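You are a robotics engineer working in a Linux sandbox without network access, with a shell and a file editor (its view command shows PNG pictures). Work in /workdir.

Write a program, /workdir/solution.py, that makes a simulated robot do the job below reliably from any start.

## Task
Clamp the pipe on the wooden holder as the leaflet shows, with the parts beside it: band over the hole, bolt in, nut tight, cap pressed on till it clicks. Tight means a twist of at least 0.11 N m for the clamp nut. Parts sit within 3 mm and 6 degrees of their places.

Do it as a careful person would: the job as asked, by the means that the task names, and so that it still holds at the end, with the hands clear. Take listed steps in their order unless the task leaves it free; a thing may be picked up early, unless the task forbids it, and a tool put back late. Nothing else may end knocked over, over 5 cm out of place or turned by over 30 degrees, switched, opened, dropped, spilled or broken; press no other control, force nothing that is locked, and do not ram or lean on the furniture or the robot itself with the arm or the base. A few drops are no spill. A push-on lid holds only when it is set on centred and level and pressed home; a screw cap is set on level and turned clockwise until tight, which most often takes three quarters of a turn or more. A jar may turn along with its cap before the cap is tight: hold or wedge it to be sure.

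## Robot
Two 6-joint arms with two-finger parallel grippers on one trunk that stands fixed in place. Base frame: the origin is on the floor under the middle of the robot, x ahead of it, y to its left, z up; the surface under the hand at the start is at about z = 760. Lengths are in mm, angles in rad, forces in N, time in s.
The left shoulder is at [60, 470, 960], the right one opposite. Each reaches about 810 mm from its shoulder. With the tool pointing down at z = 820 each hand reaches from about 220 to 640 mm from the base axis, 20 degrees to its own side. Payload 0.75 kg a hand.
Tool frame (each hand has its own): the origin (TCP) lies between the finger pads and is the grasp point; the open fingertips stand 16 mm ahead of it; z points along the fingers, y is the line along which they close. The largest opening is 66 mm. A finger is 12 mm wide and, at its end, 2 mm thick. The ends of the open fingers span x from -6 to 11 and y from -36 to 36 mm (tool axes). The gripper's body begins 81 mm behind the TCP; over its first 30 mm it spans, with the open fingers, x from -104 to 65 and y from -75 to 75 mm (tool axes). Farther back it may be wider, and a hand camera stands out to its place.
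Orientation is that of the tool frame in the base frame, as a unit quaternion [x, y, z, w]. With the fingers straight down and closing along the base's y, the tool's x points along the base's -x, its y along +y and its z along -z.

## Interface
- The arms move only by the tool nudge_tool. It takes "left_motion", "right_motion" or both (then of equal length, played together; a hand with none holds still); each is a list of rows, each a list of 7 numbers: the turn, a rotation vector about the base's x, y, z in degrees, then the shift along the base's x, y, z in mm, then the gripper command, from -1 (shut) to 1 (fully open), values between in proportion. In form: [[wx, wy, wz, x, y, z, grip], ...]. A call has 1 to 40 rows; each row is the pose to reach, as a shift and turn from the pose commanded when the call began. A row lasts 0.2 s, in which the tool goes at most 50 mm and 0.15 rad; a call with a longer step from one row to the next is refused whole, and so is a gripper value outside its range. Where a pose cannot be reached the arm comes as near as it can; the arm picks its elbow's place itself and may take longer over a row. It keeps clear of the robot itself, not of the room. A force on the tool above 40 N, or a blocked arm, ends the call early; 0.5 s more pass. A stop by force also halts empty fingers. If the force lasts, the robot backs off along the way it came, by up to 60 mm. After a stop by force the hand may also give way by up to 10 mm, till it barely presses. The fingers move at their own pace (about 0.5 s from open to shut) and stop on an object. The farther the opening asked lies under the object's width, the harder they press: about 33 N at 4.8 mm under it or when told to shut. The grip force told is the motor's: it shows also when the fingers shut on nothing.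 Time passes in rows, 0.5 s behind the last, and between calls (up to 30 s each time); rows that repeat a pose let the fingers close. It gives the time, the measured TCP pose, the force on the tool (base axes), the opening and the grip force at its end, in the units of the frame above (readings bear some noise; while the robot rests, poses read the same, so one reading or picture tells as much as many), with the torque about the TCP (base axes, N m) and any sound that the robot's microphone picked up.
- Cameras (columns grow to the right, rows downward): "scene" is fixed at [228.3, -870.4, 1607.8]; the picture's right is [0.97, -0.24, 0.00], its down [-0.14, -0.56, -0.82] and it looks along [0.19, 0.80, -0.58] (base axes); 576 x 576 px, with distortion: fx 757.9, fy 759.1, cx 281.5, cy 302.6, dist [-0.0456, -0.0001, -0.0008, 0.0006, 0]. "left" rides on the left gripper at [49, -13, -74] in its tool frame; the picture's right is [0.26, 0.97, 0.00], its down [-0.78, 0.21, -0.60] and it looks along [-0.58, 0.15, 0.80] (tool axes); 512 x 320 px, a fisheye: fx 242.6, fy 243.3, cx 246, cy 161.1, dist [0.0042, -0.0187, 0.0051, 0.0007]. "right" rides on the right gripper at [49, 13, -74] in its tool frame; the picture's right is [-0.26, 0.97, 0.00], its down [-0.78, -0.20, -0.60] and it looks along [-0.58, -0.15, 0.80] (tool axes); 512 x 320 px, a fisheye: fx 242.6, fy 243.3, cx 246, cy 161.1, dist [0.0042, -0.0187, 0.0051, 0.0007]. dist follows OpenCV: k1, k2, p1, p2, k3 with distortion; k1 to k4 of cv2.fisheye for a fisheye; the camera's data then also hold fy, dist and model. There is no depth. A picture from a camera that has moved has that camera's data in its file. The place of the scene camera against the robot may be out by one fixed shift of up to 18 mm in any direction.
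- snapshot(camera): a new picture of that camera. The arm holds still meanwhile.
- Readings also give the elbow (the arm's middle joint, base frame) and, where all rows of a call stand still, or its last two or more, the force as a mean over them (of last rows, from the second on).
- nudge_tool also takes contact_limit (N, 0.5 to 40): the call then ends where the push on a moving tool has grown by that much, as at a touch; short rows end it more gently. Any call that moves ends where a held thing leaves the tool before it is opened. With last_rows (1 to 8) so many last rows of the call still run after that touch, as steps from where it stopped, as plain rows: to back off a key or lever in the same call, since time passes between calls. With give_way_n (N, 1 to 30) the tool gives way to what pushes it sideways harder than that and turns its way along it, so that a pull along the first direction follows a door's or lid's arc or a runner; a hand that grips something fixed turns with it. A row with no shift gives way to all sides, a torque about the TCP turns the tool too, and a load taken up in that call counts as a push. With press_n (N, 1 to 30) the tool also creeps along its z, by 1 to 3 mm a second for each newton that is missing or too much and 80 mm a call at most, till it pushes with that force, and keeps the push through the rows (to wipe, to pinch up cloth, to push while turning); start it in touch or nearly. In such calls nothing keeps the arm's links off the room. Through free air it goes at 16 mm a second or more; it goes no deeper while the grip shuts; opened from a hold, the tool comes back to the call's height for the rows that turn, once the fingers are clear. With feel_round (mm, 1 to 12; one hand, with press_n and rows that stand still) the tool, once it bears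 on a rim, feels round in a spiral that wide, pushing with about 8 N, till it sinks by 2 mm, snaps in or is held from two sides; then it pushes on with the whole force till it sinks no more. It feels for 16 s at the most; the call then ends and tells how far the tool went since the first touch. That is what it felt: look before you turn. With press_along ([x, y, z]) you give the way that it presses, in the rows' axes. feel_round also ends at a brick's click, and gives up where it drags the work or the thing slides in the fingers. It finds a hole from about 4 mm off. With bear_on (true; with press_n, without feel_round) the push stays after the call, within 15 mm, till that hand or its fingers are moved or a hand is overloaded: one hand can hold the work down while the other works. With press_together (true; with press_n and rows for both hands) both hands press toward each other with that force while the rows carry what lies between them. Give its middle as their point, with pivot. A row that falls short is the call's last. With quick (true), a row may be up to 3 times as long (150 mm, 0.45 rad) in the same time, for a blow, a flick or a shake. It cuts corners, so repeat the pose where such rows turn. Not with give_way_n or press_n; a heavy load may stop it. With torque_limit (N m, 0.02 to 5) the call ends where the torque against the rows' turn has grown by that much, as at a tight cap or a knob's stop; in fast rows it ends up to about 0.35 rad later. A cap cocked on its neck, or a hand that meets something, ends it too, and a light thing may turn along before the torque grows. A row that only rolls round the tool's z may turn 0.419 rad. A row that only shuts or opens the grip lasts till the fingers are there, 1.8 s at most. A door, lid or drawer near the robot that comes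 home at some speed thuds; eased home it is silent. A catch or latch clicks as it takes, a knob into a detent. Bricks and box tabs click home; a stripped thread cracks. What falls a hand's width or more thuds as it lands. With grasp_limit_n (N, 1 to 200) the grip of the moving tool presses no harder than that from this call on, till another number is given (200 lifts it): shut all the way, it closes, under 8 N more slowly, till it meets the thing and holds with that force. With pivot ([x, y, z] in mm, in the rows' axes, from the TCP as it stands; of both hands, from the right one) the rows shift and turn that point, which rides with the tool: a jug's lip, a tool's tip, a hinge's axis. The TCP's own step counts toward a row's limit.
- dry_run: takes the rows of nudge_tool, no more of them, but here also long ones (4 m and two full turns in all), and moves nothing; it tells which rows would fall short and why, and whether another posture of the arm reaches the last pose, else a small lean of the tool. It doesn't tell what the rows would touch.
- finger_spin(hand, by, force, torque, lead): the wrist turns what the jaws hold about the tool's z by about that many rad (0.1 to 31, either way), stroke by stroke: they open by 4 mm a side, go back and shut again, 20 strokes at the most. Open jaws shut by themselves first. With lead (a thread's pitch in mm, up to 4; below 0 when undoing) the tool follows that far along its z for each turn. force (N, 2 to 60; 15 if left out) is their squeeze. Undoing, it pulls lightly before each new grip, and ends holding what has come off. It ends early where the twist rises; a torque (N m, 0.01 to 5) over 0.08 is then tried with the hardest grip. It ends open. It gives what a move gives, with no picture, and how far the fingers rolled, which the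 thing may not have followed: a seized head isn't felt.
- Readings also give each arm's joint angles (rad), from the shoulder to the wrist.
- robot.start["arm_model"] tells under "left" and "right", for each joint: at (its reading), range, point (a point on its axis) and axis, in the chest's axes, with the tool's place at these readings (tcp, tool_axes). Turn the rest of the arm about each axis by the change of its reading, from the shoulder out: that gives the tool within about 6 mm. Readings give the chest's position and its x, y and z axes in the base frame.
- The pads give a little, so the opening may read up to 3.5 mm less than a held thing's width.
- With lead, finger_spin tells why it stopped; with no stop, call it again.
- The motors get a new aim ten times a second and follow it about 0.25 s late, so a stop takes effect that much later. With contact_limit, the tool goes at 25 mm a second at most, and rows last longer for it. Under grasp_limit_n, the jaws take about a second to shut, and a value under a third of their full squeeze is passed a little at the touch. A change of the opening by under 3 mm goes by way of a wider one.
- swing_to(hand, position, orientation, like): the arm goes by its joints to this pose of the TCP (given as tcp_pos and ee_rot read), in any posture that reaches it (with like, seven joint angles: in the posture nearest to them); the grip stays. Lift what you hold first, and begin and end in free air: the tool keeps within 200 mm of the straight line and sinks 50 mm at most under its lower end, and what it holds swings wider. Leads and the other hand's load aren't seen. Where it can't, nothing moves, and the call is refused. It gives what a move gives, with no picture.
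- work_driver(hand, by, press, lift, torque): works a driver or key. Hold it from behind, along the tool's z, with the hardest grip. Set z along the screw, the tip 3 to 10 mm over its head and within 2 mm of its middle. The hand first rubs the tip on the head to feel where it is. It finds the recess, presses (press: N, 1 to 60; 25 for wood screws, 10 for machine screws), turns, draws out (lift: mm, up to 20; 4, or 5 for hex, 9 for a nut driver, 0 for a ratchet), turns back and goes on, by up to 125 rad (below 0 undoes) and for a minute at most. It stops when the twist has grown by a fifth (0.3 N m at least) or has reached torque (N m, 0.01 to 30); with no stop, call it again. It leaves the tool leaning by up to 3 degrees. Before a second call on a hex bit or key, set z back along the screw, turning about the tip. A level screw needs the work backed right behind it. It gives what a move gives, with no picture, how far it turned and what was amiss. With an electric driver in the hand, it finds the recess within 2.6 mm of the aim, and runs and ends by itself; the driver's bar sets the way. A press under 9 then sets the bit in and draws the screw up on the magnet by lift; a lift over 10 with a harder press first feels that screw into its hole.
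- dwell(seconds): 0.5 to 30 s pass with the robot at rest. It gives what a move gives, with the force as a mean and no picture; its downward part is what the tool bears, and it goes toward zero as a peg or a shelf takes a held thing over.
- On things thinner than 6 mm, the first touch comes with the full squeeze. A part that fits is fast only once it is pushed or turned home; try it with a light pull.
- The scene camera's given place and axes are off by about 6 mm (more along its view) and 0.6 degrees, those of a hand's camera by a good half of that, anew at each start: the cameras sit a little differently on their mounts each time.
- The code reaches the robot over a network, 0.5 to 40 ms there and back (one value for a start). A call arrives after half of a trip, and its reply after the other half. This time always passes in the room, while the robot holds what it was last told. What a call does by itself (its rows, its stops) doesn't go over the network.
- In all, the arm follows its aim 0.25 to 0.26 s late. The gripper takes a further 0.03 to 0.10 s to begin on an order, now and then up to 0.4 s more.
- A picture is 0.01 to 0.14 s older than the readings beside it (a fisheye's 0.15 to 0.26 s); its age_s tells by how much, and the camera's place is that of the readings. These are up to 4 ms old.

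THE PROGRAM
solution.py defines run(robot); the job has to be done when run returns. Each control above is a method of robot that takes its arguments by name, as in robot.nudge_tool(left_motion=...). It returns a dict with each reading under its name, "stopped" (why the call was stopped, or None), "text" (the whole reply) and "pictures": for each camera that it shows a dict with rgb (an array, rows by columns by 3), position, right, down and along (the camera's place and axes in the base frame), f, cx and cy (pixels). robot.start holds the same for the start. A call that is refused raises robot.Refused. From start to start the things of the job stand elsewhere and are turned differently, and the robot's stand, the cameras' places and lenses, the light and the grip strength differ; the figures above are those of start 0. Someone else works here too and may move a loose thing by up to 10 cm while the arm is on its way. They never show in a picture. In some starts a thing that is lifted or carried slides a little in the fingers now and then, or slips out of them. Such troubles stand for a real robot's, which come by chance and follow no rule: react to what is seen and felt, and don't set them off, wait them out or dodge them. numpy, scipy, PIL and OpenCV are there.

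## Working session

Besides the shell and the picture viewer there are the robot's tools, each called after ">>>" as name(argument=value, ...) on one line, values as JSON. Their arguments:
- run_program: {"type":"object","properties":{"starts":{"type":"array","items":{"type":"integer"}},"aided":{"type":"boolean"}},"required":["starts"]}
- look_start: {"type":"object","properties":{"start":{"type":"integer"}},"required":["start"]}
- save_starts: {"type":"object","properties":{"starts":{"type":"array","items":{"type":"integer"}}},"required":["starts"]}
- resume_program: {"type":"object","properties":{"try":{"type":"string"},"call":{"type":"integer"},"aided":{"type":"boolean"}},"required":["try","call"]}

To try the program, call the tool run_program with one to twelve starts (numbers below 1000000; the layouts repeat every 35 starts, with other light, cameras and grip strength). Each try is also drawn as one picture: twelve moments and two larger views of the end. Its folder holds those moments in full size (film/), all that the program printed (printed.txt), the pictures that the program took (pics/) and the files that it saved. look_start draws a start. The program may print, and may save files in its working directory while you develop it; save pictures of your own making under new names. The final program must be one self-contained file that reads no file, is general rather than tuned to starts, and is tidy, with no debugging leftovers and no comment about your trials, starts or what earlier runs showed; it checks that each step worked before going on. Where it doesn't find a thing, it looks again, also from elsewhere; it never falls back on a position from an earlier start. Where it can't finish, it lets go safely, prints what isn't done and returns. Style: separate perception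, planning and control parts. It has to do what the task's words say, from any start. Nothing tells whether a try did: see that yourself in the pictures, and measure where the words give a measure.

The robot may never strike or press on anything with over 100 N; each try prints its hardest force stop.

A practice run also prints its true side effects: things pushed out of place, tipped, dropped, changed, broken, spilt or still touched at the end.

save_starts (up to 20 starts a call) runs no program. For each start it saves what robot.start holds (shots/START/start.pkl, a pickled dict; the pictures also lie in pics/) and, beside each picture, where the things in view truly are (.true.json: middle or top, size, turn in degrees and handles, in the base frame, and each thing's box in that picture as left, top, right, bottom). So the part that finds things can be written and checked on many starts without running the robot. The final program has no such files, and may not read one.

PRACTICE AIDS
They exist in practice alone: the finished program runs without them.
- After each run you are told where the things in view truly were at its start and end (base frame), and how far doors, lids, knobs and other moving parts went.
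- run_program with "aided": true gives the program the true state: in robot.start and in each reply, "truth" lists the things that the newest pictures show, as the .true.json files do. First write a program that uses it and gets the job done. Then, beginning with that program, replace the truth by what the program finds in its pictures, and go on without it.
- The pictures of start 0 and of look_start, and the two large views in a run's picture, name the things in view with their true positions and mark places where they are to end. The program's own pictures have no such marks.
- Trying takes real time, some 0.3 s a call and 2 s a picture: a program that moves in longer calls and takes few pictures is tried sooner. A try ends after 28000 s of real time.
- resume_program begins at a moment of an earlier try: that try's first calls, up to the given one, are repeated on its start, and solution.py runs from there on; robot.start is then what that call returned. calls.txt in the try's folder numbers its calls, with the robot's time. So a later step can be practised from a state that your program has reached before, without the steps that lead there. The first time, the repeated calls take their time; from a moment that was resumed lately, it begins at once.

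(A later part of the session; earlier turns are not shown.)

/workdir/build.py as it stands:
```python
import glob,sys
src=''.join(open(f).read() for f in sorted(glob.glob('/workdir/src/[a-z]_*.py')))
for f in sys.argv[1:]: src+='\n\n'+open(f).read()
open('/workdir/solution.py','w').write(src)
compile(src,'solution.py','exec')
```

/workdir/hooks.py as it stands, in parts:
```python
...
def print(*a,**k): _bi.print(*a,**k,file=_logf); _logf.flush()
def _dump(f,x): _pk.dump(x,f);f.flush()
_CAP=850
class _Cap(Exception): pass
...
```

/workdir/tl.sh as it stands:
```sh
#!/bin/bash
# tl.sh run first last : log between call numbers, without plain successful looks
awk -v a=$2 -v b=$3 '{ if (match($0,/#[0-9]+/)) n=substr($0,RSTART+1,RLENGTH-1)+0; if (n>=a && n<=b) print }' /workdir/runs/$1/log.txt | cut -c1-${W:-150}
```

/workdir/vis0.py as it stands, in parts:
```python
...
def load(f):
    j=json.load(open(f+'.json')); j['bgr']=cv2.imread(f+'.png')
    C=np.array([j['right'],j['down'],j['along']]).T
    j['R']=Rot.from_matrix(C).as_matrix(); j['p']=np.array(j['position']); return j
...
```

```bash
cd /workdir && W=140 ./tl.sh 029_start111 262 312 | grep -v "holder ok"; echo; W=130 ./tl.sh 029_start107 180 700 | grep -E "roll|Setback|TIGHTEN|START_NUT|WRENCH" | awk '{print $1,$2,$3,$4,$6,$10,$12}' | paste -sd'|' | fold -w 220
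```

```text
  #262 settle r True n3 q2 0.94 (0.8 0.6 -0.1)(0.9 -0.6 0.0) F(6 6 1)
  #263 set_gap r 13.8 f 21.7
CENTRE  #263 t544
  #265 roll 300 True q5 2.615 lag 8 M 0.13 gap 13.8 tip(-35.6 2.5 65.0) F(2 3 -1)
  #267 r band ok 0.34 n117 d0.9/1 (0.1 3.6 49.4) r0.4 y0 E(1.4 -0.7 -0.5) T t0 y0
  #268 l band ok 0.31 n209 d0.1/0 (0.1 3.7 49.4) r0.1 y0 E(1.4 -0.6 -0.6) T t0 y0
  #267 r nut ok 0.30 n68 d1.0/1 (-36.0 4.2 60.5) t0 y29 E(1.2 -0.0 -0.4) T t0 y86
  #269 settle r True n1 q2 0.94 (0.8 0.9 0.3)(0.4 -1.2 0.1) F(6 6 -1)
  #271 roll -300 True q5 -2.611 lag -10 M -0.11 gap 23.9 tip(-37.3 4.7 65.9) F(1 2 -0)
  #273 settle r True n2 q2 0.94 (0.7 -0.9 0.7)(0.6 -0.6 -0.1) F(5 5 1)
  #274 set_gap r 14.0 f 22.2
CENTRE  #274 t580
  #276 roll 299 True q5 2.620 lag 2 M 0.13 gap 13.9 tip(-35.6 1.4 63.4) F(6 8 -0)
  #278 r band ok 0.38 n119 d0.8/1 (0.1 3.6 49.4) r1.2 y0 E(1.4 -0.7 -0.3) T t0 y0
  #279 l band ok 0.31 n206 d0.1/1 (0.1 3.6 49.4) r0.0 y0 E(1.4 -0.7 -0.6) T t0 y0
  #278 r nut ok 0.30 n68 d0.9/1 (-34.3 4.1 59.2) t0 y19 E(1.0 -0.2 -0.7) T t0 y142
  #281 roll -300 True q5 -2.608 lag -9 M -0.05 gap 23.7 tip(-37.2 4.4 66.2) F(4 5 0)
  #283 settle r True n2 q2 0.92 (0.8 -0.4 0.2)(0.1 -0.9 -0.1) F(-4 -6 -2)
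  #284 set_gap r 13.7 f 21.8
CENTRE  #284 t617
  #285 step r (-0.9 0.5 1.1)(-1.2 0.1 0.0) F(-7 -8 -2) tip(-36.4 0.2 65.7)
  #287 roll 299 True q5 2.615 lag 9 M 0.10 gap 13.7 tip(-34.8 -0.3 65.4) F(-6 -6 -2)
  #289 r band ok 0.30 n128 d0.7/1 (0.0 1.3 49.4) r1.1 y0 E(1.3 -1.0 -0.3) T t0 y0
  #290 l band ok 0.31 n211 d0.1/1 (0.0 1.3 49.4) r-0.3 y0 E(1.3 -1.0 -0.7) T t0 y0
  #289 r nut ok 0.25 n68 d0.9/0 (-35.0 1.7 57.9) t0 y20 E(1.3 -0.5 -0.9) T t0 y203
  #291 settle r True n1 q2 0.92 (-0.1 0.9 1.8)(-0.2 -0.4 -0.2) F(5 7 -0)
  #293 roll -300 True q5 -2.630 lag -11 M -0.10 gap 23.5 tip(-36.7 3.4 65.3) F(1 2 -0)
  #295 settle r True n2 q2 0.92 (0.7 -0.9 1.1)(-0.1 -0.1 0.2) F(5 5 0)
  #296 set_gap r 13.3 f 22.9
CENTRE  #296 t648
  #297 nudge_tool: stopped in row 7 (right hand): the force on the tool passed its limit at 40 N (the readings are from after the stop); the
  #297 roll 271 False q5 -1.813 lag 0 M -0.13 gap 0.1 tip(-36.1 1.8 67.0) F(-4 -4 -0)
Setback: the fingers slipped off the nut.
FREE_HANDS  #297 t652
TAKE_STOCK nut #302 t665
  #305 r band ok 0.44 n203 d0.8/1 (0.2 2.2 49.5) r-0.9 y-0 E(1.5 -0.1 -0.8) T t0 y0
  #305 r bolt ok 0.29 n31 d0.3/0 (-34.5 2.2 37.9) t0 y-0 E(1.7 -0.1 -0.1) T t0 y86
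  #305 r nut ok 0.25 n68 d0.2/6 (-35.7 2.1 59.0) t0 y36 E(0.6 -0.2 1.1) T t0 y160
  #307 r band ok 0.38 n199 d0.8/4 (0.1 2.8 49.4) r-1.0 y-0 E(1.4 0.5 -0.9) T t0 y0
  #307 r bolt ok 0.35 n32 d0.4/1 (-36.0 2.4 38.0) t1 y0 E(0.5 0.1 0.0) T t0 y86
  #307 r nut ok 0.43 n66 d0.6/2 (-34.6 2.7 57.6) t0 y32 E(1.7 0.4 -0.3) T t0 y160
  #309 r band ok 0.52 n200 d0.9/2 (0.2 2.7 49.5) r-1.4 y-0 E(1.5 0.4 -0.9) T t0 y0
  #309 r bolt ok 0.23 n36 d0.2/0 (-35.4 2.8 37.9) t0 y-0 E(0.8 0.5 -0.1) T t0 y86
  #309 r nut ok 0.22 n68 d0.2/0 (-35.8 2.5 58.8) t0 y40 E(0.5 0.2 1.0) T t0 y160
  #309 review {'band': np.True_, 'bolt': np.True_, 'nut': np.True_}
FIT_NUT  #309 t677
REACH_FOR_NUT  #309 t677

START_NUT #201 t398    |#215 roll 60 True 1.133 0.18 13.4|TIGHTEN #222 t441    |#226 roll -120 True -1.201 -0.11 24.3|#231 roll 98 True 0.738 0.13 13.2|#237 roll -60 True -0.454 -0.07 24.4|#246 roll 56 True 0.695 0.15 13
.4|#251 roll -60 True -0.527 -0.01 24.5|#261 roll 60 True 0.709 0.08 13.7|#266 roll -60 True -0.492 -0.07 24.7|#276 roll 58 True 0.709 0.07 13.6|#281 roll -60 True -0.529 -0.08 24.5|#290 roll 60 True 0.726 0.08 13.5|#297
 roll -60 True -0.510 -0.05 24.4|#303 roll 59 True 0.716 0.05 13.7|#308 roll -60 True -0.482 -0.07 24.4|#313 roll 57 True 0.710 0.10 13.4|#317 roll -60 True -0.511 -0.06 24.3|#321 roll 59 True 0.721 0.09 13.9|#326 roll -
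60 True -0.532 -0.08 24.5|#329 roll 60 True 0.737 0.09 13.7|#335 roll -60 True -0.497 -0.04 23.2|#338 roll 58 True 0.728 0.12 13.6|#344 roll -60 True -0.517 -0.05 24.7|#350 roll 59 True 0.735 0.08 13.2|#355 roll -60 True
 -0.532 -0.05 24.4|#357 roll 61 True 0.750 0.10 13.4|#362 roll -60 True -0.485 -0.05 24.5|#369 roll 57 True 0.731 0.06 13.6|#375 roll -60 True -0.532 -0.08 24.5|#380 roll 60 True 0.750 0.08 13.5|#386 roll -60 True -0.492
 -0.07 24.4|#391 roll 57 True 0.721 0.09 13.5|#396 roll -60 True -0.541 -0.05 24.6|#402 roll 60 True 0.737 0.10 13.6|#407 roll -60 True -0.492 -0.09 24.4|#414 roll 59 True 0.742 0.09 13.5|#419 roll -60 True -0.473 -0.06 
24.6|#423 roll 56 True 0.723 0.09 13.4|#428 roll -60 True -0.548 -0.07 24.3|#435 roll 61 True 0.750 0.08 13.3|#440 roll -60 True -0.483 -0.06 24.4|#445 roll 57 True 0.740 0.05 13.4|#450 roll -60 True -0.538 -0.07 24.5|#4
54 roll 60 True 0.744 0.10 13.7|#461 roll -60 True -0.490 -0.06 24.6|#467 roll 57 True 0.740 0.12 13.4|#472 roll -60 True -0.543 -0.05 24.4|#476 roll 60 True 0.764 0.12 13.3|#480 roll -60 True -0.480 -0.05 24.5|#484 roll
 59 True 0.768 0.05 13.3|#489 roll -60 True -0.511 -0.08 24.4|#496 roll 58 True 0.761 0.15 13.4|#501 roll -60 True -0.527 -0.12 24.3|#508 roll 59 True 0.773 0.11 13.0|#513 roll -60 True -0.487 -0.05 24.5|#521 roll 59 Tru
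e 0.756 0.09 13.4|#526 roll -60 True -0.522 -0.08 24.5|#533 roll 59 True 0.761 0.06 13.4|#538 roll -60 True -0.522 -0.07 24.3|#543 roll 59 True 0.759 0.11 13.4|#548 roll -60 True -0.504 -0.07 24.4|#552 roll 58 True 0.745
 0.11 13.3|#557 roll -60 True -0.545 -0.06 24.4|#561 roll 60 True 0.766 0.13 13.3|#566 roll -60 True -0.524 -0.04 24.4|#571 roll 59 True 0.777 0.18 13.3|#576 roll -60 True -0.515 -0.06 24.4|#581 roll 58 True 0.771 0.09 1
3.3|#586 roll -60 True -0.527 -0.08 24.3|#595 roll 60 True 0.752 0.13 13.3|#600 roll -60 True -0.524 -0.05 24.3|#608 roll 59 False 0.297 -0.05 13.2|WRENCH #608 t990    |#609 roll 2 True 0.314 0.26 13.2|#610 roll 2 True 0
.346 0.25 13.2|#611 roll 2 True 0.382 0.22 13.2|WRENCH #616 t997    |#617 roll 2 True 0.379 0.27 13.4|#618 roll 2 True 0.410 0.32 13.4|#619 roll 2 True 0.443 0.39 13.4|#621 roll -1 True 0.447 0.10 13.4|#622 roll -1 True 
0.429 -0.10 13.4|#623 roll -1 True 0.405 -0.07 13.3|#624 roll -1 True 0.386 -0.11 13.3|#625 roll -1 True 0.363 -0.26 13.3|WRENCH #625 t1004    |#626 roll 2 True 0.379 0.09 13.3|#627 roll 2 True 0.408 0.13 13.3|#628 roll 
2 True 0.436 0.18 13.3|#629 roll 2 True 0.469 0.24 13.3|#630 roll 2 True 0.508 0.28 13.3|#631 roll 2 True 0.541 0.29 13.3|#632 roll 2 True 0.579 0.10 0.0|Setback: the fingers slipped the  |#661 roll -30 True -0.195 -0.11
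 13.5|TIGHTEN #664 t1063    |#674 roll 42 False -0.106 -0.12 0.0|Setback: the fingers slipped the  |#698 roll -30 True -0.777 -0.08 13.2
```

```bash
cd /workdir && grep -n -E "^(NUT_SEAT|NUT_PAD|THREAD_START|TIP_Z|NUT_H|BOLT_Z|BOLT_H|BOLT_X)|NUT_PAD =|THREAD_START =|NUT_SEAT" src/[a-l]*.py | head; W=150 ./tl.sh 029_start111 165 262 | grep -v "holder ok" | grep -v "band ok"
```

```text
src/c_models.py:6:TIP_Z = 16.3   # the fingertips' end, in the tool frame
src/c_models.py:127:BOLT_X, BOLT_Z = SLOT_END - 6, BLOCK_Z + 1   # where the bolt stands when it is home in the slots
src/c_models.py:128:NUT_SEAT = PIPE_Z + LUG_TOP
src/c_models.py:129:THREAD_START = BOLT_Z + BOLT_H - 1.2         # the nut's height when it has just caught the thread
src/f_eyes.py:183:    def find_nut_on_bolt(self, pictures, heights=np.linspace(NUT_SEAT, THREAD_START, 6), cost_of_shift=0.04):
src/i_grasp.py:9:NUT_PAD = np.array([2.8, 0, TIP_Z - 2.2])   # the middle of the pads' ends; off it, a twisted nut creeps out
src/i_grasp.py:69:    'nut': [pose((BOLT_X, 0, z)) for z in (BOLT_Z + BOLT_H + 8, NUT_SEAT)],
  #165 step l (0.4 -1.8 1.8)(-0.3 -0.5 -0.5) F(0 0 2) tip(-69.3 71.2 5.4)
  #167 settle l True n2 q2 1.20 (-0.5 -1.1 0.6)(-1.0 0.7 -0.2) F(-2 0 -1)
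  #168 set_gap l 13.4 f 21.9
  #170 l nut ok 0.36 n40 d1.9/1 (-72.1 69.7 35.2) t1 y-9 E(2.1 1.4 0.4) T t1 y-51 slip(-0 -2 -1 0 -0 1)
PUT_DOWN left #170 t343
  #172 l nut ok 0.36 n37 d0.3/1 (-179.9 58.2 26.2) t1 y-60 E(1.4 0.9 1.3) T t0 y259 slip(-0 -2 -0 -0 -1 1)
  #173 line l (-0.7 -0.1 -1.1)(-0.0 -0.0 -0.3) F(-4 7 3) tip(-179.7 58.0 9.6)
  #174 line l (0.9 -1.9 3.9)(-0.3 -0.2 -0.3) F(-3 7 7) tip(-178.7 56.0 5.6)
  #175 line l (1.6 -4.6 3.9)(-0.8 -0.4 -0.6) F(-1 3 4) tip(-177.1 51.5 5.6)
  #176 line l (2.1 -4.7 3.9)(-0.9 -0.4 -0.2) F(1 1 6) tip(-175.0 46.8 5.6)
LOCATE nut #179 t361
INSPECT nut #179 t361
  #182 l nut ok 0.52 n68 d0.9/5 (-177.3 47.7 0.3) t0 y-99 E(2.0 1.4 0.5) T t0 y257
  #184 l nut ok 0.48 n68 d0.4/1 (-177.4 47.9 0.3) t0 y-109 E(1.9 1.6 0.5) T t0 y257
  #184 inspect 1.45
  #184 plan nut ('right', 0, False)
PICK right nut #184 t366
  #188 r nut ok 0.50 n68 d1.2/0 (-177.7 47.6 0.3) t0 y11 E(1.6 1.3 0.5) T t0 y257
  #190 r nut ok 0.44 n68 d0.8/1 (-177.7 47.3 0.3) t0 y12 E(1.6 1.0 0.5) T t0 y257
  #193 r nut ok 0.53 n68 d0.6/1 (-177.7 47.1 0.3) t0 y13 E(1.6 0.9 0.5) T t0 y257
  #194 step r (-0.1 0.6 0.1)(-0.1 0.2 0.0) F(-3 -5 2) tip(-175.4 48.3 3.2)
  #195 settle r True n1 q2 1.23 (0.4 0.8 0.9)(-0.0 0.1 0.1) F(2 2 -0)
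  #196 set_gap r 13.6 f 21.7
  #198 r nut ok 0.35 n34 d0.9/1 (-177.3 48.7 34.3) t1 y14 E(1.1 0.4 -0.5) T t0 y254 slip(1 0 -0 -0 1 0)
START_NUT  #198 t384
  #200 r nut NO 0.17 n34 d0.0/0 (-35.9 0.3 93.3) t0 y30 E(1.4 0.0 -0.6) T t2 y-89 slip(1 1 -0 0 1 1)
  #200 r nut NO 0.26 n46 d0.0/0 (-35.9 0.3 93.3) t0 y30 E(1.4 0.0 -0.6) T t2 y-89 slip(1 1 -0 0 1 1)
  #203 line r (1.6 -0.6 0.5)(0.1 -0.0 0.3) F(2 0 3) tip(-32.6 2.4 82.7)
  #204 r nut NO 0.16 n34 d0.0/0 (-34.9 0.8 79.3) t0 y30 E(1.4 0.5 0.5) T t1 y-90 slip(1 1 -0 -0 1 0)
  #205 l nut ok 0.53 n37 d0.3/0 (-35.1 0.7 79.5) t0 y31 E(1.2 0.5 0.6) T t1 y-90 slip(1 1 -0 -0 1 1)
  #208 settle r True n3 q2 0.91 (0.2 0.3 0.6)(0.5 0.5 -0.0) F(-4 -5 -2)
  #209 r nut NO 0.19 n35 d0.0/0 (-37.2 1.8 74.4) t1 y30 E(1.2 -0.5 -0.5) T t2 y270 slip(1 1 -0 -0 1 1)
  #210 l nut ok 0.47 n42 d0.0/2 (-37.2 1.8 74.4) t3 y30 E(1.2 -0.7 -0.5) T t2 y270 slip(1 1 -0 2 1 1)
  #211 step r (0.4 1.0 2.3)(0.6 0.3 -0.0) F(-7 -8 2) tip(-34.4 3.7 69.4)
  #212 roll 60 True q5 1.382 lag 11 M 0.07 gap 13.5 tip(-33.7 0.8 70.9) F(-5 -7 -2)
  #213 step r (-0.0 0.4 -0.9)(0.3 -0.1 -0.3) F(2 4 -5) tip(-33.7 1.2 77.0)
  #214 r nut NO 0.23 n35 d0.0/0 (-36.3 3.3 74.2) t1 y-30 E(1.0 -0.1 0.4) T t1 y210 slip(1 1 -0 -0 1 1)
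  #215 l nut ok 0.41 n71 d0.2/1 (-36.4 3.4 74.0) t2 y-30 E(1.0 -0.1 0.1) T t1 y210 slip(1 1 -1 0 2 0)
  #216 step r (-1.0 1.2 0.7)(0.5 0.2 -0.1) F(4 7 -0) tip(-32.1 -0.4 70.4)
  #218 r nut ok 0.35 n68 d0.5/1 (-34.4 1.1 66.5) t1 y31 E(0.9 -0.2 -0.4) T t0 y211
TIGHTEN  #219 t433
  #220 settle r True n1 q2 0.92 (0.2 0.7 0.8)(0.5 -0.8 -0.1) F(-4 -4 2)
  #221 roll -240 True q5 -2.805 lag -8 M -0.12 gap 23.6 tip(-35.4 1.6 67.7) F(6 8 -0)
  #224 settle r True n3 q2 0.92 (0.4 0.5 1.1)(0.4 -0.3 0.1) F(-0 -1 0)
  #225 set_gap r 13.4 f 21.8
CENTRE  #225 t442
  #227 roll 311 True q5 2.611 lag 10 M 0.10 gap 13.4 tip(-36.0 0.3 66.5) F(-6 -8 -3)
  #229 r nut ok 0.32 n68 d0.9/5 (-35.2 0.4 64.6) t1 y25 E(1.1 0.2 -0.3) T t0 y264
  #231 settle r True n1 q2 0.92 (0.2 1.1 1.1)(-0.3 -0.6 0.0) F(4 6 0)
  #233 roll -300 True q5 -2.609 lag -8 M -0.06 gap 24.5 tip(-37.0 0.5 68.0) F(-2 -2 -0)
  #237 settle r True n4 q2 0.93 (0.4 -0.6 -0.3)(0.0 -0.2 -0.0) F(5 6 0)
  #238 set_gap r 13.6 f 21.9
CENTRE  #238 t478
  #240 roll 300 True q5 2.613 lag 9 M 0.12 gap 13.5 tip(-35.5 -2.2 64.7) F(6 6 -1)
  #242 r nut ok 0.34 n68 d1.1/5 (-34.4 0.9 63.1) t1 y25 E(0.9 -0.4 -0.7) T t0 y-37
  #245 roll -300 True q5 -2.616 lag -7 M -0.08 gap 23.8 tip(-37.2 0.8 68.3) F(0 0 0)
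  #249 settle r True n4 q2 0.93 (-0.3 -0.8 1.7)(-0.1 -0.5 0.1) F(-5 -6 -2)
  #250 set_gap r 13.7 f 21.6
CENTRE  #250 t510
  #252 roll 300 True q5 2.616 lag 9 M 0.12 gap 13.7 tip(-35.8 -1.0 66.5) F(3 3 -1)
  #254 r nut ok 0.35 n68 d1.3/5 (-34.5 2.1 61.7) t1 y25 E(0.8 -0.2 -1.1) T t0 y24
  #257 settle r True n2 q2 0.94 (-0.7 -0.2 -0.4)(0.0 -0.6 -0.0) F(6 8 0)
  #259 roll -300 True q5 -2.621 lag -12 M -0.11 gap 23.5 tip(-36.1 1.7 66.3) F(-4 -4 -1)
  #262 settle r True n3 q2 0.94 (0.8 0.6 -0.1)(0.9 -0.6 0.0) F(6 6 1)
```

```bash
cd /workdir && cat src/k_control.py
```

```text
# ======================================================================================
# Control: one arm
# ======================================================================================

SCATTER = np.array([2.7, 2.9, 3.9, 0, 0, 0]) * 1e-3      # how surely a big joint stops where it should
STIFFNESS = np.array([72, 360, 430, 108, 144, 27]) * 1e3   # N mm a radian
MOST_LEAD = 0.13   # a joint that trails its aim by much more counts as blocked
BIG = np.array([1, 1, 1, 0, 0, 0])
ROLL = np.eye(6)[5]
SWING = 0.62       # how far a leaning hand swings round a nut, either way
OPEN_GAP = 66.0
FINGERTIPS = TIP_Z * Z


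class Trouble(Exception):
    """A step did not work."""


class Lost(Trouble):
    """A thing is not where a hand could get at it."""


def sag(q):
    """How far gravity pulls the joints from their aims."""
    upper, fore = np.sin(q[1] + 0.196), np.sin(q[1] + q[2])
    hand = fore * np.cos(q[4]) + np.cos(q[1] + q[2]) * np.cos(q[3]) * np.sin(q[4])
    return np.array([0, 16.3 * upper + 11.4 * fore + 0.6 * hand, 10.6 * fore + 6.7 * hand, 0, 0, 0]) * 1e-3


def play(q):
    """By how much each aim must lead before friction lets its joint move."""
    return np.array([4.7, 2.06 + 520 * abs(sag(q)[1]), 7.2, 1.5, 0.5, 5]) * 1e-3


class Arm:
    """Moves one arm; poses are true poses of the tool in the base frame.

    The joints are springs with friction: aim is where the motors were last sent, and target is
    where the joints were meant to get by that.
    """

    def __init__(self, robot, belief, side):
        self.robot, self.belief, self.side = robot, belief, side
        self.reply, self.heard, self.holding, self.partner = robot.start, '', None, None
        self.grip = float(np.clip(2 * self.gap / OPEN_GAP - 1, -1, 1))
        picture = Picture(robot.start['pictures'][side])
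        belief.add_arm(side, self._read(), inverse(forward(side, self._read())) @ picture.told)
        self._anchor(DOWN)

    @property
    def q(self):
        return self.belief.joints[self.side]

    @property
    def lead(self):
        """How far the joints' springs are wound."""
        return self.aim + sag(self.q) - self.q

    @property
    def tool(self):
        return self.belief.at(self.side)

    @property
    def gap(self):
        return self.reply[self.side + '_finger_gap']

    @property
    def twist(self):
        """The torque with which the wrist turns clockwise, in N m."""
        return -self.tool[:3, 2] @ self.reply[self.side + '_moment']

    def _read(self):
        """The joint angles, refined by the finer reading of the tool's place."""
        q = joints_of(self.side, self.reply)
        tool, _, motion = chain(self.side, q)
        rate = motion[:3] - skew(tool[:3, 3]) @ motion[3:]
        miss = self.reply[self.side + '_tcp_pos'] - tool[:3, 3]
        return q + rate.T @ np.linalg.solve(rate @ rate.T + 200 ** 2 * np.eye(3), miss)

    def _anchor(self, rot=None):
        """At the start and after a stop, the motors hold the arm where it stands."""
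        told = forward(self.side, self.q - sag(self.q))
        self.aim = solve(self.side, pose(told[:3, 3] - 2 * Z, told[:3, :3] if rot is None else rot))
        self.target = self.q

    def notice(self, reply):
        self.reply = reply
        self.belief.moved(self.side, self._read())

    def _send(self, aims, **options):
        """Plays joint aims as rows; tells whether they all ran."""
        steps = [self.aim]
        for aim in np.maximum(aims, (-9, -9, STRAIGHTEST, -9, -9, -9)):
            way = twist_of(inverse(forward(self.side, steps[-1])) @ forward(self.side, aim))
            n = int(max(np.linalg.norm(way[:3]) / 42, np.linalg.norm(way[3:]) / 0.14)) + 1
            steps += list(np.linspace(steps[-1], aim, n + 1)[1:])
        for first in range(0, len(steps) - 1, 40):
            start, *tools = (forward(self.side, aim) for aim in steps[first:first + 41])
            rows = [np.r_[rotvec_of(tool[:3, :3] @ start[:3, :3].T) / DEG, tool[:3, 3] - start[:3, 3],
                          self.grip].tolist() for tool in tools]
            try:
                reply = self.robot.nudge_tool(**{self.side + '_motion': rows}, **options)
            except self.robot.Refused as refusal:
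                raise Trouble(f'a move was refused: {refusal}') from refusal
            self.aim = steps[first + len(rows)]
            self.notice(reply)
            self.partner.notice(reply)
            self.heard += str(reply.get('heard') or '')
            if reply['stopped']:
                self._anchor()
                break
        if self.holding and (self.gap < 3 or 'left the tool' in (reply['stopped'] or '')):
            name = self.unhand()
            self.belief.drop(name)
            raise Trouble(f'the {name} slipped out of the fingers')
        return not reply['stopped']

    def unhand(self):
        """The held part moves with the hand no longer; tells its name."""
        name, self.holding = self.holding, None
        self.belief.hang(name, 'holder')
        return name

    def follow(self, path, rest=0, touching=False, force=np.zeros(3)):
        """Goes through joint readings, leading each joint by the play of its friction.

        A force is added to what the hand exerts anyway; it keeps a sliding part from binding.
        """
        before = last = self.target if touching else self.q
        wound = self._wound(force, apply(self.tool, FINGERTIPS))
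        lead, aims = np.clip(self.aim + sag(last) - last, -play(last), play(last)), []
        for q in path:
            lead = lead + (np.sign(q - last) * play(q) - lead) * np.minimum(1, np.abs(q - last) / 0.002)
            lead = np.where(q == last, 0, lead)
            last = self.target = q
            aims.append(q + lead + wound - sag(q))
        ran = self._send(aims + aims[-1:] * rest)
        if ran and not touching:
            driven = BIG * (np.abs(lead) > 0.85 * play(last)) * (np.abs(self.q - before) > 0.004)
            self._learn(driven * np.clip(last - self.q, -0.006, 0.006))
        return ran

    def _learn(self, short):
        """Joints that fall short in free air hint that the aim is not quite where it is reckoned."""
        wrist, reckoned = (chain(self.side, self.aim - share * short)[1][3] for share in (0.15, 0))
        self.aim = solve(self.side, pose(wrist - reckoned) @ forward(self.side, self.aim))

    def line(self, goals, pace=20.0, rest=0, touching=False, **how):
        """Goes straight to a pose, or through several, by pace mm a row."""
        tools = [self.belief.tool_at(self.side, self.target) if touching else self.tool]
        for goal in np.reshape(goals, (-1, 4, 4)):
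            start = tools[-1]
            way = twist_of(inverse(start) @ goal)
            n = int(max(np.linalg.norm(way[:3]), 120 * np.linalg.norm(way[3:])) / pace) + 1
            tools += [slerp(start, goal, (k + 1) / n) for k in range(n)]
        path = self.belief.joints_for(self.side, tools[1:])
        path[:, 5] = np.unwrap(np.r_[self.q[5], path[:, 5]])[1:].clip(-3.1, 3.1)
        return self.follow(path, rest, touching, **how)

    def _rate(self, spot):
        """How a point that rides with the tool moves with the joints, and how the tool turns."""
        motion = chain(self.side, self.q + self.belief.values[self.side + ' arm'])[2]
        return np.vstack([motion[:3] - skew(spot) @ motion[3:], motion[3:]])

    def _wound(self, force, spot):
        """How far the joints' springs are wound when the hand exerts a force at a spot."""
        return self._rate(spot)[:3].T @ force / STIFFNESS

    def miss(self, goal, point=FINGERTIPS):
        """The shift that a point of the tool still lacks, and the turn."""
        tool = self.tool
        return np.r_[apply(goal, point) - apply(tool, point), rotvec_of(goal[:3, :3] @ tool[:3, :3].T)]

    def step(self, goal, within=1.0, point=FINGERTIPS, pace=12.0, rest=0):
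        """Goes a short way, sparing the big joints where the wrist will do.

        within tells how much a miss matters along x, y and z.
        """
        weights = np.r_[np.ones(3) / within, np.full(3, 30.0)]
        way = self.miss(goal, point)
        miss, rate = weights * way, weights[:, None] * self._rate(apply(self.tool, point))
        options = []
        for used in itertools.product((0, 1), (0, 1), (0, 1), [1], [1], [1]):
            moves = rate * used
            step = np.linalg.solve(moves.T @ moves + 8 ** 2 * np.eye(6), moves.T @ miss) * used
            options.append((np.sum((miss - rate @ step) ** 2) + np.sum((moves * SCATTER) ** 2), step))
        step = min(options, key=lambda option: option[0])[1]
        step += BIG * np.sign(step) * np.clip(np.sign(step) * self.lead - play(self.q), 0, 0.006)
        n = int(max(np.linalg.norm(way[:3]) / pace, np.abs(step).sum() / 0.08)) + 1
        self.target = self.q
        return self.follow(np.linspace(self.q, self.q + step, n + 1)[1:], rest, True)

    def settle(self, goal, within=1.0, point=FINGERTIPS, tries=7):
        """Steps toward a pose till it is reached within so many mm; tells whether it was."""
        for attempt in range(tries + 1):
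            miss = self.miss(goal, point)
            if np.linalg.norm(np.r_[miss[:3] / within, 12 * miss[3:]]) < 1 + 0.12 * attempt:
                return True
            if attempt == tries or not self.step(goal, within, point):
                break
        return False

    def shove(self, goal, within, point=FINGERTIPS, most=(0.5, 3, 0)):
        """Settles a hand that slides something, adding up to most mm that friction kept back of a step."""
        extra = np.zeros(3)
        for _ in range(4):
            if np.all(np.abs(self.miss(goal, point)[:3]) < within):
                return
            self.step(pose(extra) @ goal, (1, 1, 1.5), point, 2, rest=1)
            miss = self.miss(goal, point)[:3]
            extra = np.clip(miss + extra * (extra * miss > 0), np.negative(most), most)

    def slack(self):
        """The aim at which the joints are unwound, so that the hand stays where it is."""
        self.target = self.q
        return self.q - sag(self.q) + (1 - BIG) * np.clip(self.lead, -0.003, 0.003)

    def roll(self, angle, pivot, pace=0.13, unwind=True, sway=0.0, **options):
        """Turns the downward hand clockwise round a point of it; tells whether it went all the way.

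        Only the wrist moves, and near the middle of its range the waist too, by sway times as much.
        """
        start = np.where(ROLL, self.aim, self.slack()) if unwind else self.aim
        first = self.tool
        wrist = np.linalg.inv(self._rate(apply(first, pivot))[[0, 1, 5], 3:])
        angles = np.linspace(0, angle, int(abs(angle) / pace) + 2)[1:]
        aims = start + np.outer(angles, ROLL)
        aims[:, 0] += sway * (np.clip(aims[:, 5], -SWING, SWING) - np.clip(start[5], -SWING, SWING))
        for (aim, turned), _ in itertools.product(zip(aims, angles), range(3)):
            tool = self.belief.tool_at(self.side, self.q + aim - start)
            short = wrap(heading_of(first) - turned - heading_of(tool))
            aim[3:] += wrist @ np.r_[apply(first - tool, pivot)[:2], short]
        self.target = self.target + aims[-1] - start
        aims[:, 0] += unwind * np.sign(aims[:, 0] - start[0]) * play(start)[0]
        return self._send(aims, **options)

    def push(self, force, spot):
        """Winds the joints so that the hand presses with this force where it bears on something."""
        wound = self._wound(force, spot)
        lead = np.clip(wound + np.clip(wound, -play(self.q), play(self.q)), -MOST_LEAD, MOST_LEAD)
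        self.target = self.q
        return self._send(np.linspace(self.aim, self.q + lead - sag(self.q), 7)[1:])

    def relax(self):
        self._send([self.slack()] * 2)

    def set_gap(self, gap, rows=2):
        self.grip = float(np.clip(2 * gap / OPEN_GAP - 1, -1, 1))
        if not self._send([self.slack()] * rows):
            self._send([self.slack()] * rows)
        return self.gap
```

```bash
cd /workdir && cat > tmp/r9.py <<'EOF'
import sys,pickle,glob,numpy as np
np.set_printoptions(precision=1,suppress=True,linewidth=200)
def calls(run):
    out=[]
    with open(run+'/calls.stream','rb') as f:
        while True:
            try: out.append(pickle.load(f))
            except EOFError: return out
run='runs/'+sys.argv[1];a,b=int(sys.argv[2]),int(sys.argv[3])
C=calls(run);last={}
for i,(k,kw,rep,t) in enumerate(C):
    if k!='nudge_tool': continue
    s='left' if 'left_motion' in kw else 'right'
    rows=np.array(kw[s+'_motion'])
    q=np.array(rep[s+'_joint angles']);p=np.array(rep[s+'_tcp_pos'])
    if a<=i<=b and s in last:
        print(i,s[0],len(rows),'cmd',rows[-1,:6],'g%.1f'%rows[-1,6],'dp',p-last[s][1],'dq',(1000*(q-last[s][0]))[[0,1,3,4,5,6]].round(0),'F',rep[s+'_contact_force'],'gap',rep[s+'_finger_gap'])
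    last[s]=(q,p)
EOF
./py tmp/r9.py 029_start111 266 298
```

```text
266 r 2 cmd [ 0.  -0.1  0.5 -1.2  1.5  0.5] g-0.3 dp [0.3 0.1 0.1] dq [ 0.  0.  0.  0. -1.  3.] F [-0.7, -1.2, -2.1] gap 23.9
269 r 1 cmd [-0.5  0.5 -0.1 -2.2 -2.6 -5.2] g-0.3 dp [-0.6 -0.6 -2.7] dq [ 0.  0.  8. -2. -7.  0.] F [6.1, 6.3, -0.9] gap 23.9
270 r 40 cmd [  5.6   4.6 -66.9  -0.9   4.3   2.5] g-0.3 dp [-2.2  2.4  3.2] dq [    0.    -1.    -8.    17.    10. -5100.] F [-5.2, -6.7, -0.5] gap 23.9
271 r 1 cmd [-0.6 -0.6  7.3  0.1 -0.4 -0. ] g-0.3 dp [0.8 0.1 0.3] dq [   0.    0.   -2.   -3.   -2. -129.] F [0.8, 1.6, -0.1] gap 23.9
272 r 1 cmd [-0.5  0.3 -0.2 -1.4 -2.4 -3.1] g-0.3 dp [-0.7 -0.6 -1.1] dq [ 0.  1.  5.  2.  0. -4.] F [2.0, 1.7, 0.3] gap 23.9
273 r 1 cmd [-0.1  0.1 -0.5 -0.3 -0.9 -1.1] g-0.3 dp [ 0.1 -1.5 -1.8] dq [ 0.  0.  3. -7. -1.  7.] F [5.3, 5.2, 0.6] gap 23.9
274 r 3 cmd [ 0.5 -0.6  0.1  2.8  2.7  4.8] g-1.0 dp [-0.7 -0.4  0.4] dq [ 0. -1.  2.  1.  3.  0.] F [-4.6, -5.0, -0.2] gap 14.0
275 r 40 cmd [-6.  -4.8 67.5  2.1 -2.6  0.4] g-1.0 dp [ 2.8 -1.3  0.2] dq [   2.    0.    0.  -17.   -3. 5100.] F [-4.4, -5.5, -3.5] gap 13.9
276 r 1 cmd [ 0.6  0.5 -7.3 -0.4  0.  -0. ] g-1.0 dp [ 0.1  0.9 -0.2] dq [  0.   0.   0.   0.  -4. 128.] F [5.9, 7.8, -0.2] gap 13.9
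277 r 2 cmd [ 0.1 -0.1  0.1 -0.4  0.8 -0.1] g-0.3 dp [ 0.1 -0.1 -0.1] dq [ 0.  0.  0. -2. -2.  1.] F [1.8, 1.8, -1.0] gap 23.7
280 r 40 cmd [  5.8   4.7 -66.9  -2.1   2.1  -0.2] g-0.3 dp [-1.5  3.7  3. ] dq [    0.     0.    -8.    19.     4. -5105.] F [3.1, 3.0, 0.0] gap 23.7
281 r 1 cmd [-0.6 -0.5  7.3  0.1 -0.3 -0. ] g-0.3 dp [-0.2 -0.9  0. ] dq [   0.    0.    0.   -3.    3. -124.] F [3.6, 5.4, 0.4] gap 23.7
282 r 1 cmd [ -0.9   0.3  -0.5   0.8  -1.3 -10.2] g-0.3 dp [ 0.2 -1.9 -6.3] dq [ 0. 14. -6. -7.  7. -3.] F [-7.3, -9.2, 0.7] gap 23.7
283 r 1 cmd [ 0.8 -0.4 -0.3  1.7  3.  11.1] g-0.3 dp [0.9 0.6 1.9] dq [ 0. -2. -5. -2.  2.  7.] F [-4.3, -5.7, -2.0] gap 23.7
284 r 3 cmd [-0.4  0.1  0.  -0.9 -1.9 -2.1] g-1.0 dp [0.6 1.5 2.8] dq [ 0.  0. -7.  2.  2.  0.] F [8.1, 9.8, 2.3] gap 13.7
285 r 4 cmd [-0.9 -0.4 -0.2  1.6 -3.   2.6] g-1.0 dp [-0.7 -3.8  0.9] dq [  2.  -2.  -2. -12.  21.   3.] F [-6.6, -8.1, -1.9] gap 13.7
286 r 40 cmd [-5.9 -2.9 68.   0.6  0.2  1.2] g-1.0 dp [ 1.6 -0.3 -0.3] dq [   1.    2.    0.  -11.   -5. 5090.] F [-0.2, -0.4, -0.9] gap 13.7
287 r 1 cmd [ 0.6  0.3 -7.3 -0.1  0.  -0. ] g-1.0 dp [-0.3 -0.1  0.1] dq [  0.  -2.   0.   0.   1. 126.] F [-5.5, -5.8, -2.3] gap 13.7
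288 r 2 cmd [-0.1  0.   0.4 -0.7  0.4 -0.3] g-0.3 dp [0.3 0.2 0.9] dq [ 0.  0. -3. -2.  4.  5.] F [-5.3, -5.1, -1.0] gap 23.5
291 r 2 cmd [ 0.6  1.5 -0.1  1.  -4.4 -7. ] g-0.3 dp [-0.8 -0.5 -3.9] dq [ -8.   2.  12.  28. -12. -12.] F [4.9, 7.4, -0.2] gap 23.5
292 r 40 cmd [  5.    3.9 -66.6  -3.1   6.9   3.9] g-0.3 dp [-0.9  4.4  3.1] dq [    0.    -2.    -9.    18.    -4. -5114.] F [-0.9, -0.8, -0.4] gap 23.5
293 r 1 cmd [-0.5 -0.5  7.3  0.1 -0.3 -0. ] g-0.3 dp [-0.1 -1.1 -0.3] dq [   0.    0.    0.   -4.    4. -124.] F [0.8, 1.8, -0.5] gap 23.5
294 r 1 cmd [-0.8  0.  -0.5 -0.6 -3.5 -3.9] g-0.3 dp [-0.1 -1.4 -1.2] dq [ 0.  0.  4. -5.  1. -2.] F [3.9, 4.9, 0.5] gap 23.5
295 r 1 cmd [-0.2  0.2 -0.3 -0.9 -1.1 -1.7] g-0.3 dp [ 0.  -1.8 -1.9] dq [ 0.  2.  7. -5. -1.  0.] F [5.4, 5.2, 0.4] gap 23.5
296 r 3 cmd [ 0.6 -0.5  0.3  2.5  2.8  5.2] g-1.0 dp [ 0.  -0.1  1.3] dq [ 0. -2. -4.  0.  5.  2.] F [-6.9, -9.0, -0.9] gap 13.3
297 r 37 cmd [-6.9 -5.3 88.9  2.9 -1.5  1.5] g-1.0 dp [0.8 1.9 3.5] dq [  0.   0. -10.   3.   5. 817.] F [-3.6, -4.2, -0.2] gap 0.1
298 r 2 cmd [ 0.1 -0.1 -0.   0.4  0.5  2.1] g-0.3 dp [-0.6  0.6 -1. ] dq [ 0.  0.  3.  4. -5. -2.] F [-4.7, -3.8, -0.9] gap 24.0
```

```bash
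cd /workdir && sed -i 's/^_CAP=850/_CAP=1200/' hooks.py && python3 build.py hooks.py && df -h /workdir | tail -1 && du -sh runs && free -m
```

```text
/dev/vda        252G  3.7G   78G   5% /
2.1G	runs
               total        used        free      shared  buff/cache   available
Mem:            3984         370        3431          13         418        3613
Swap:              0           0           0
```

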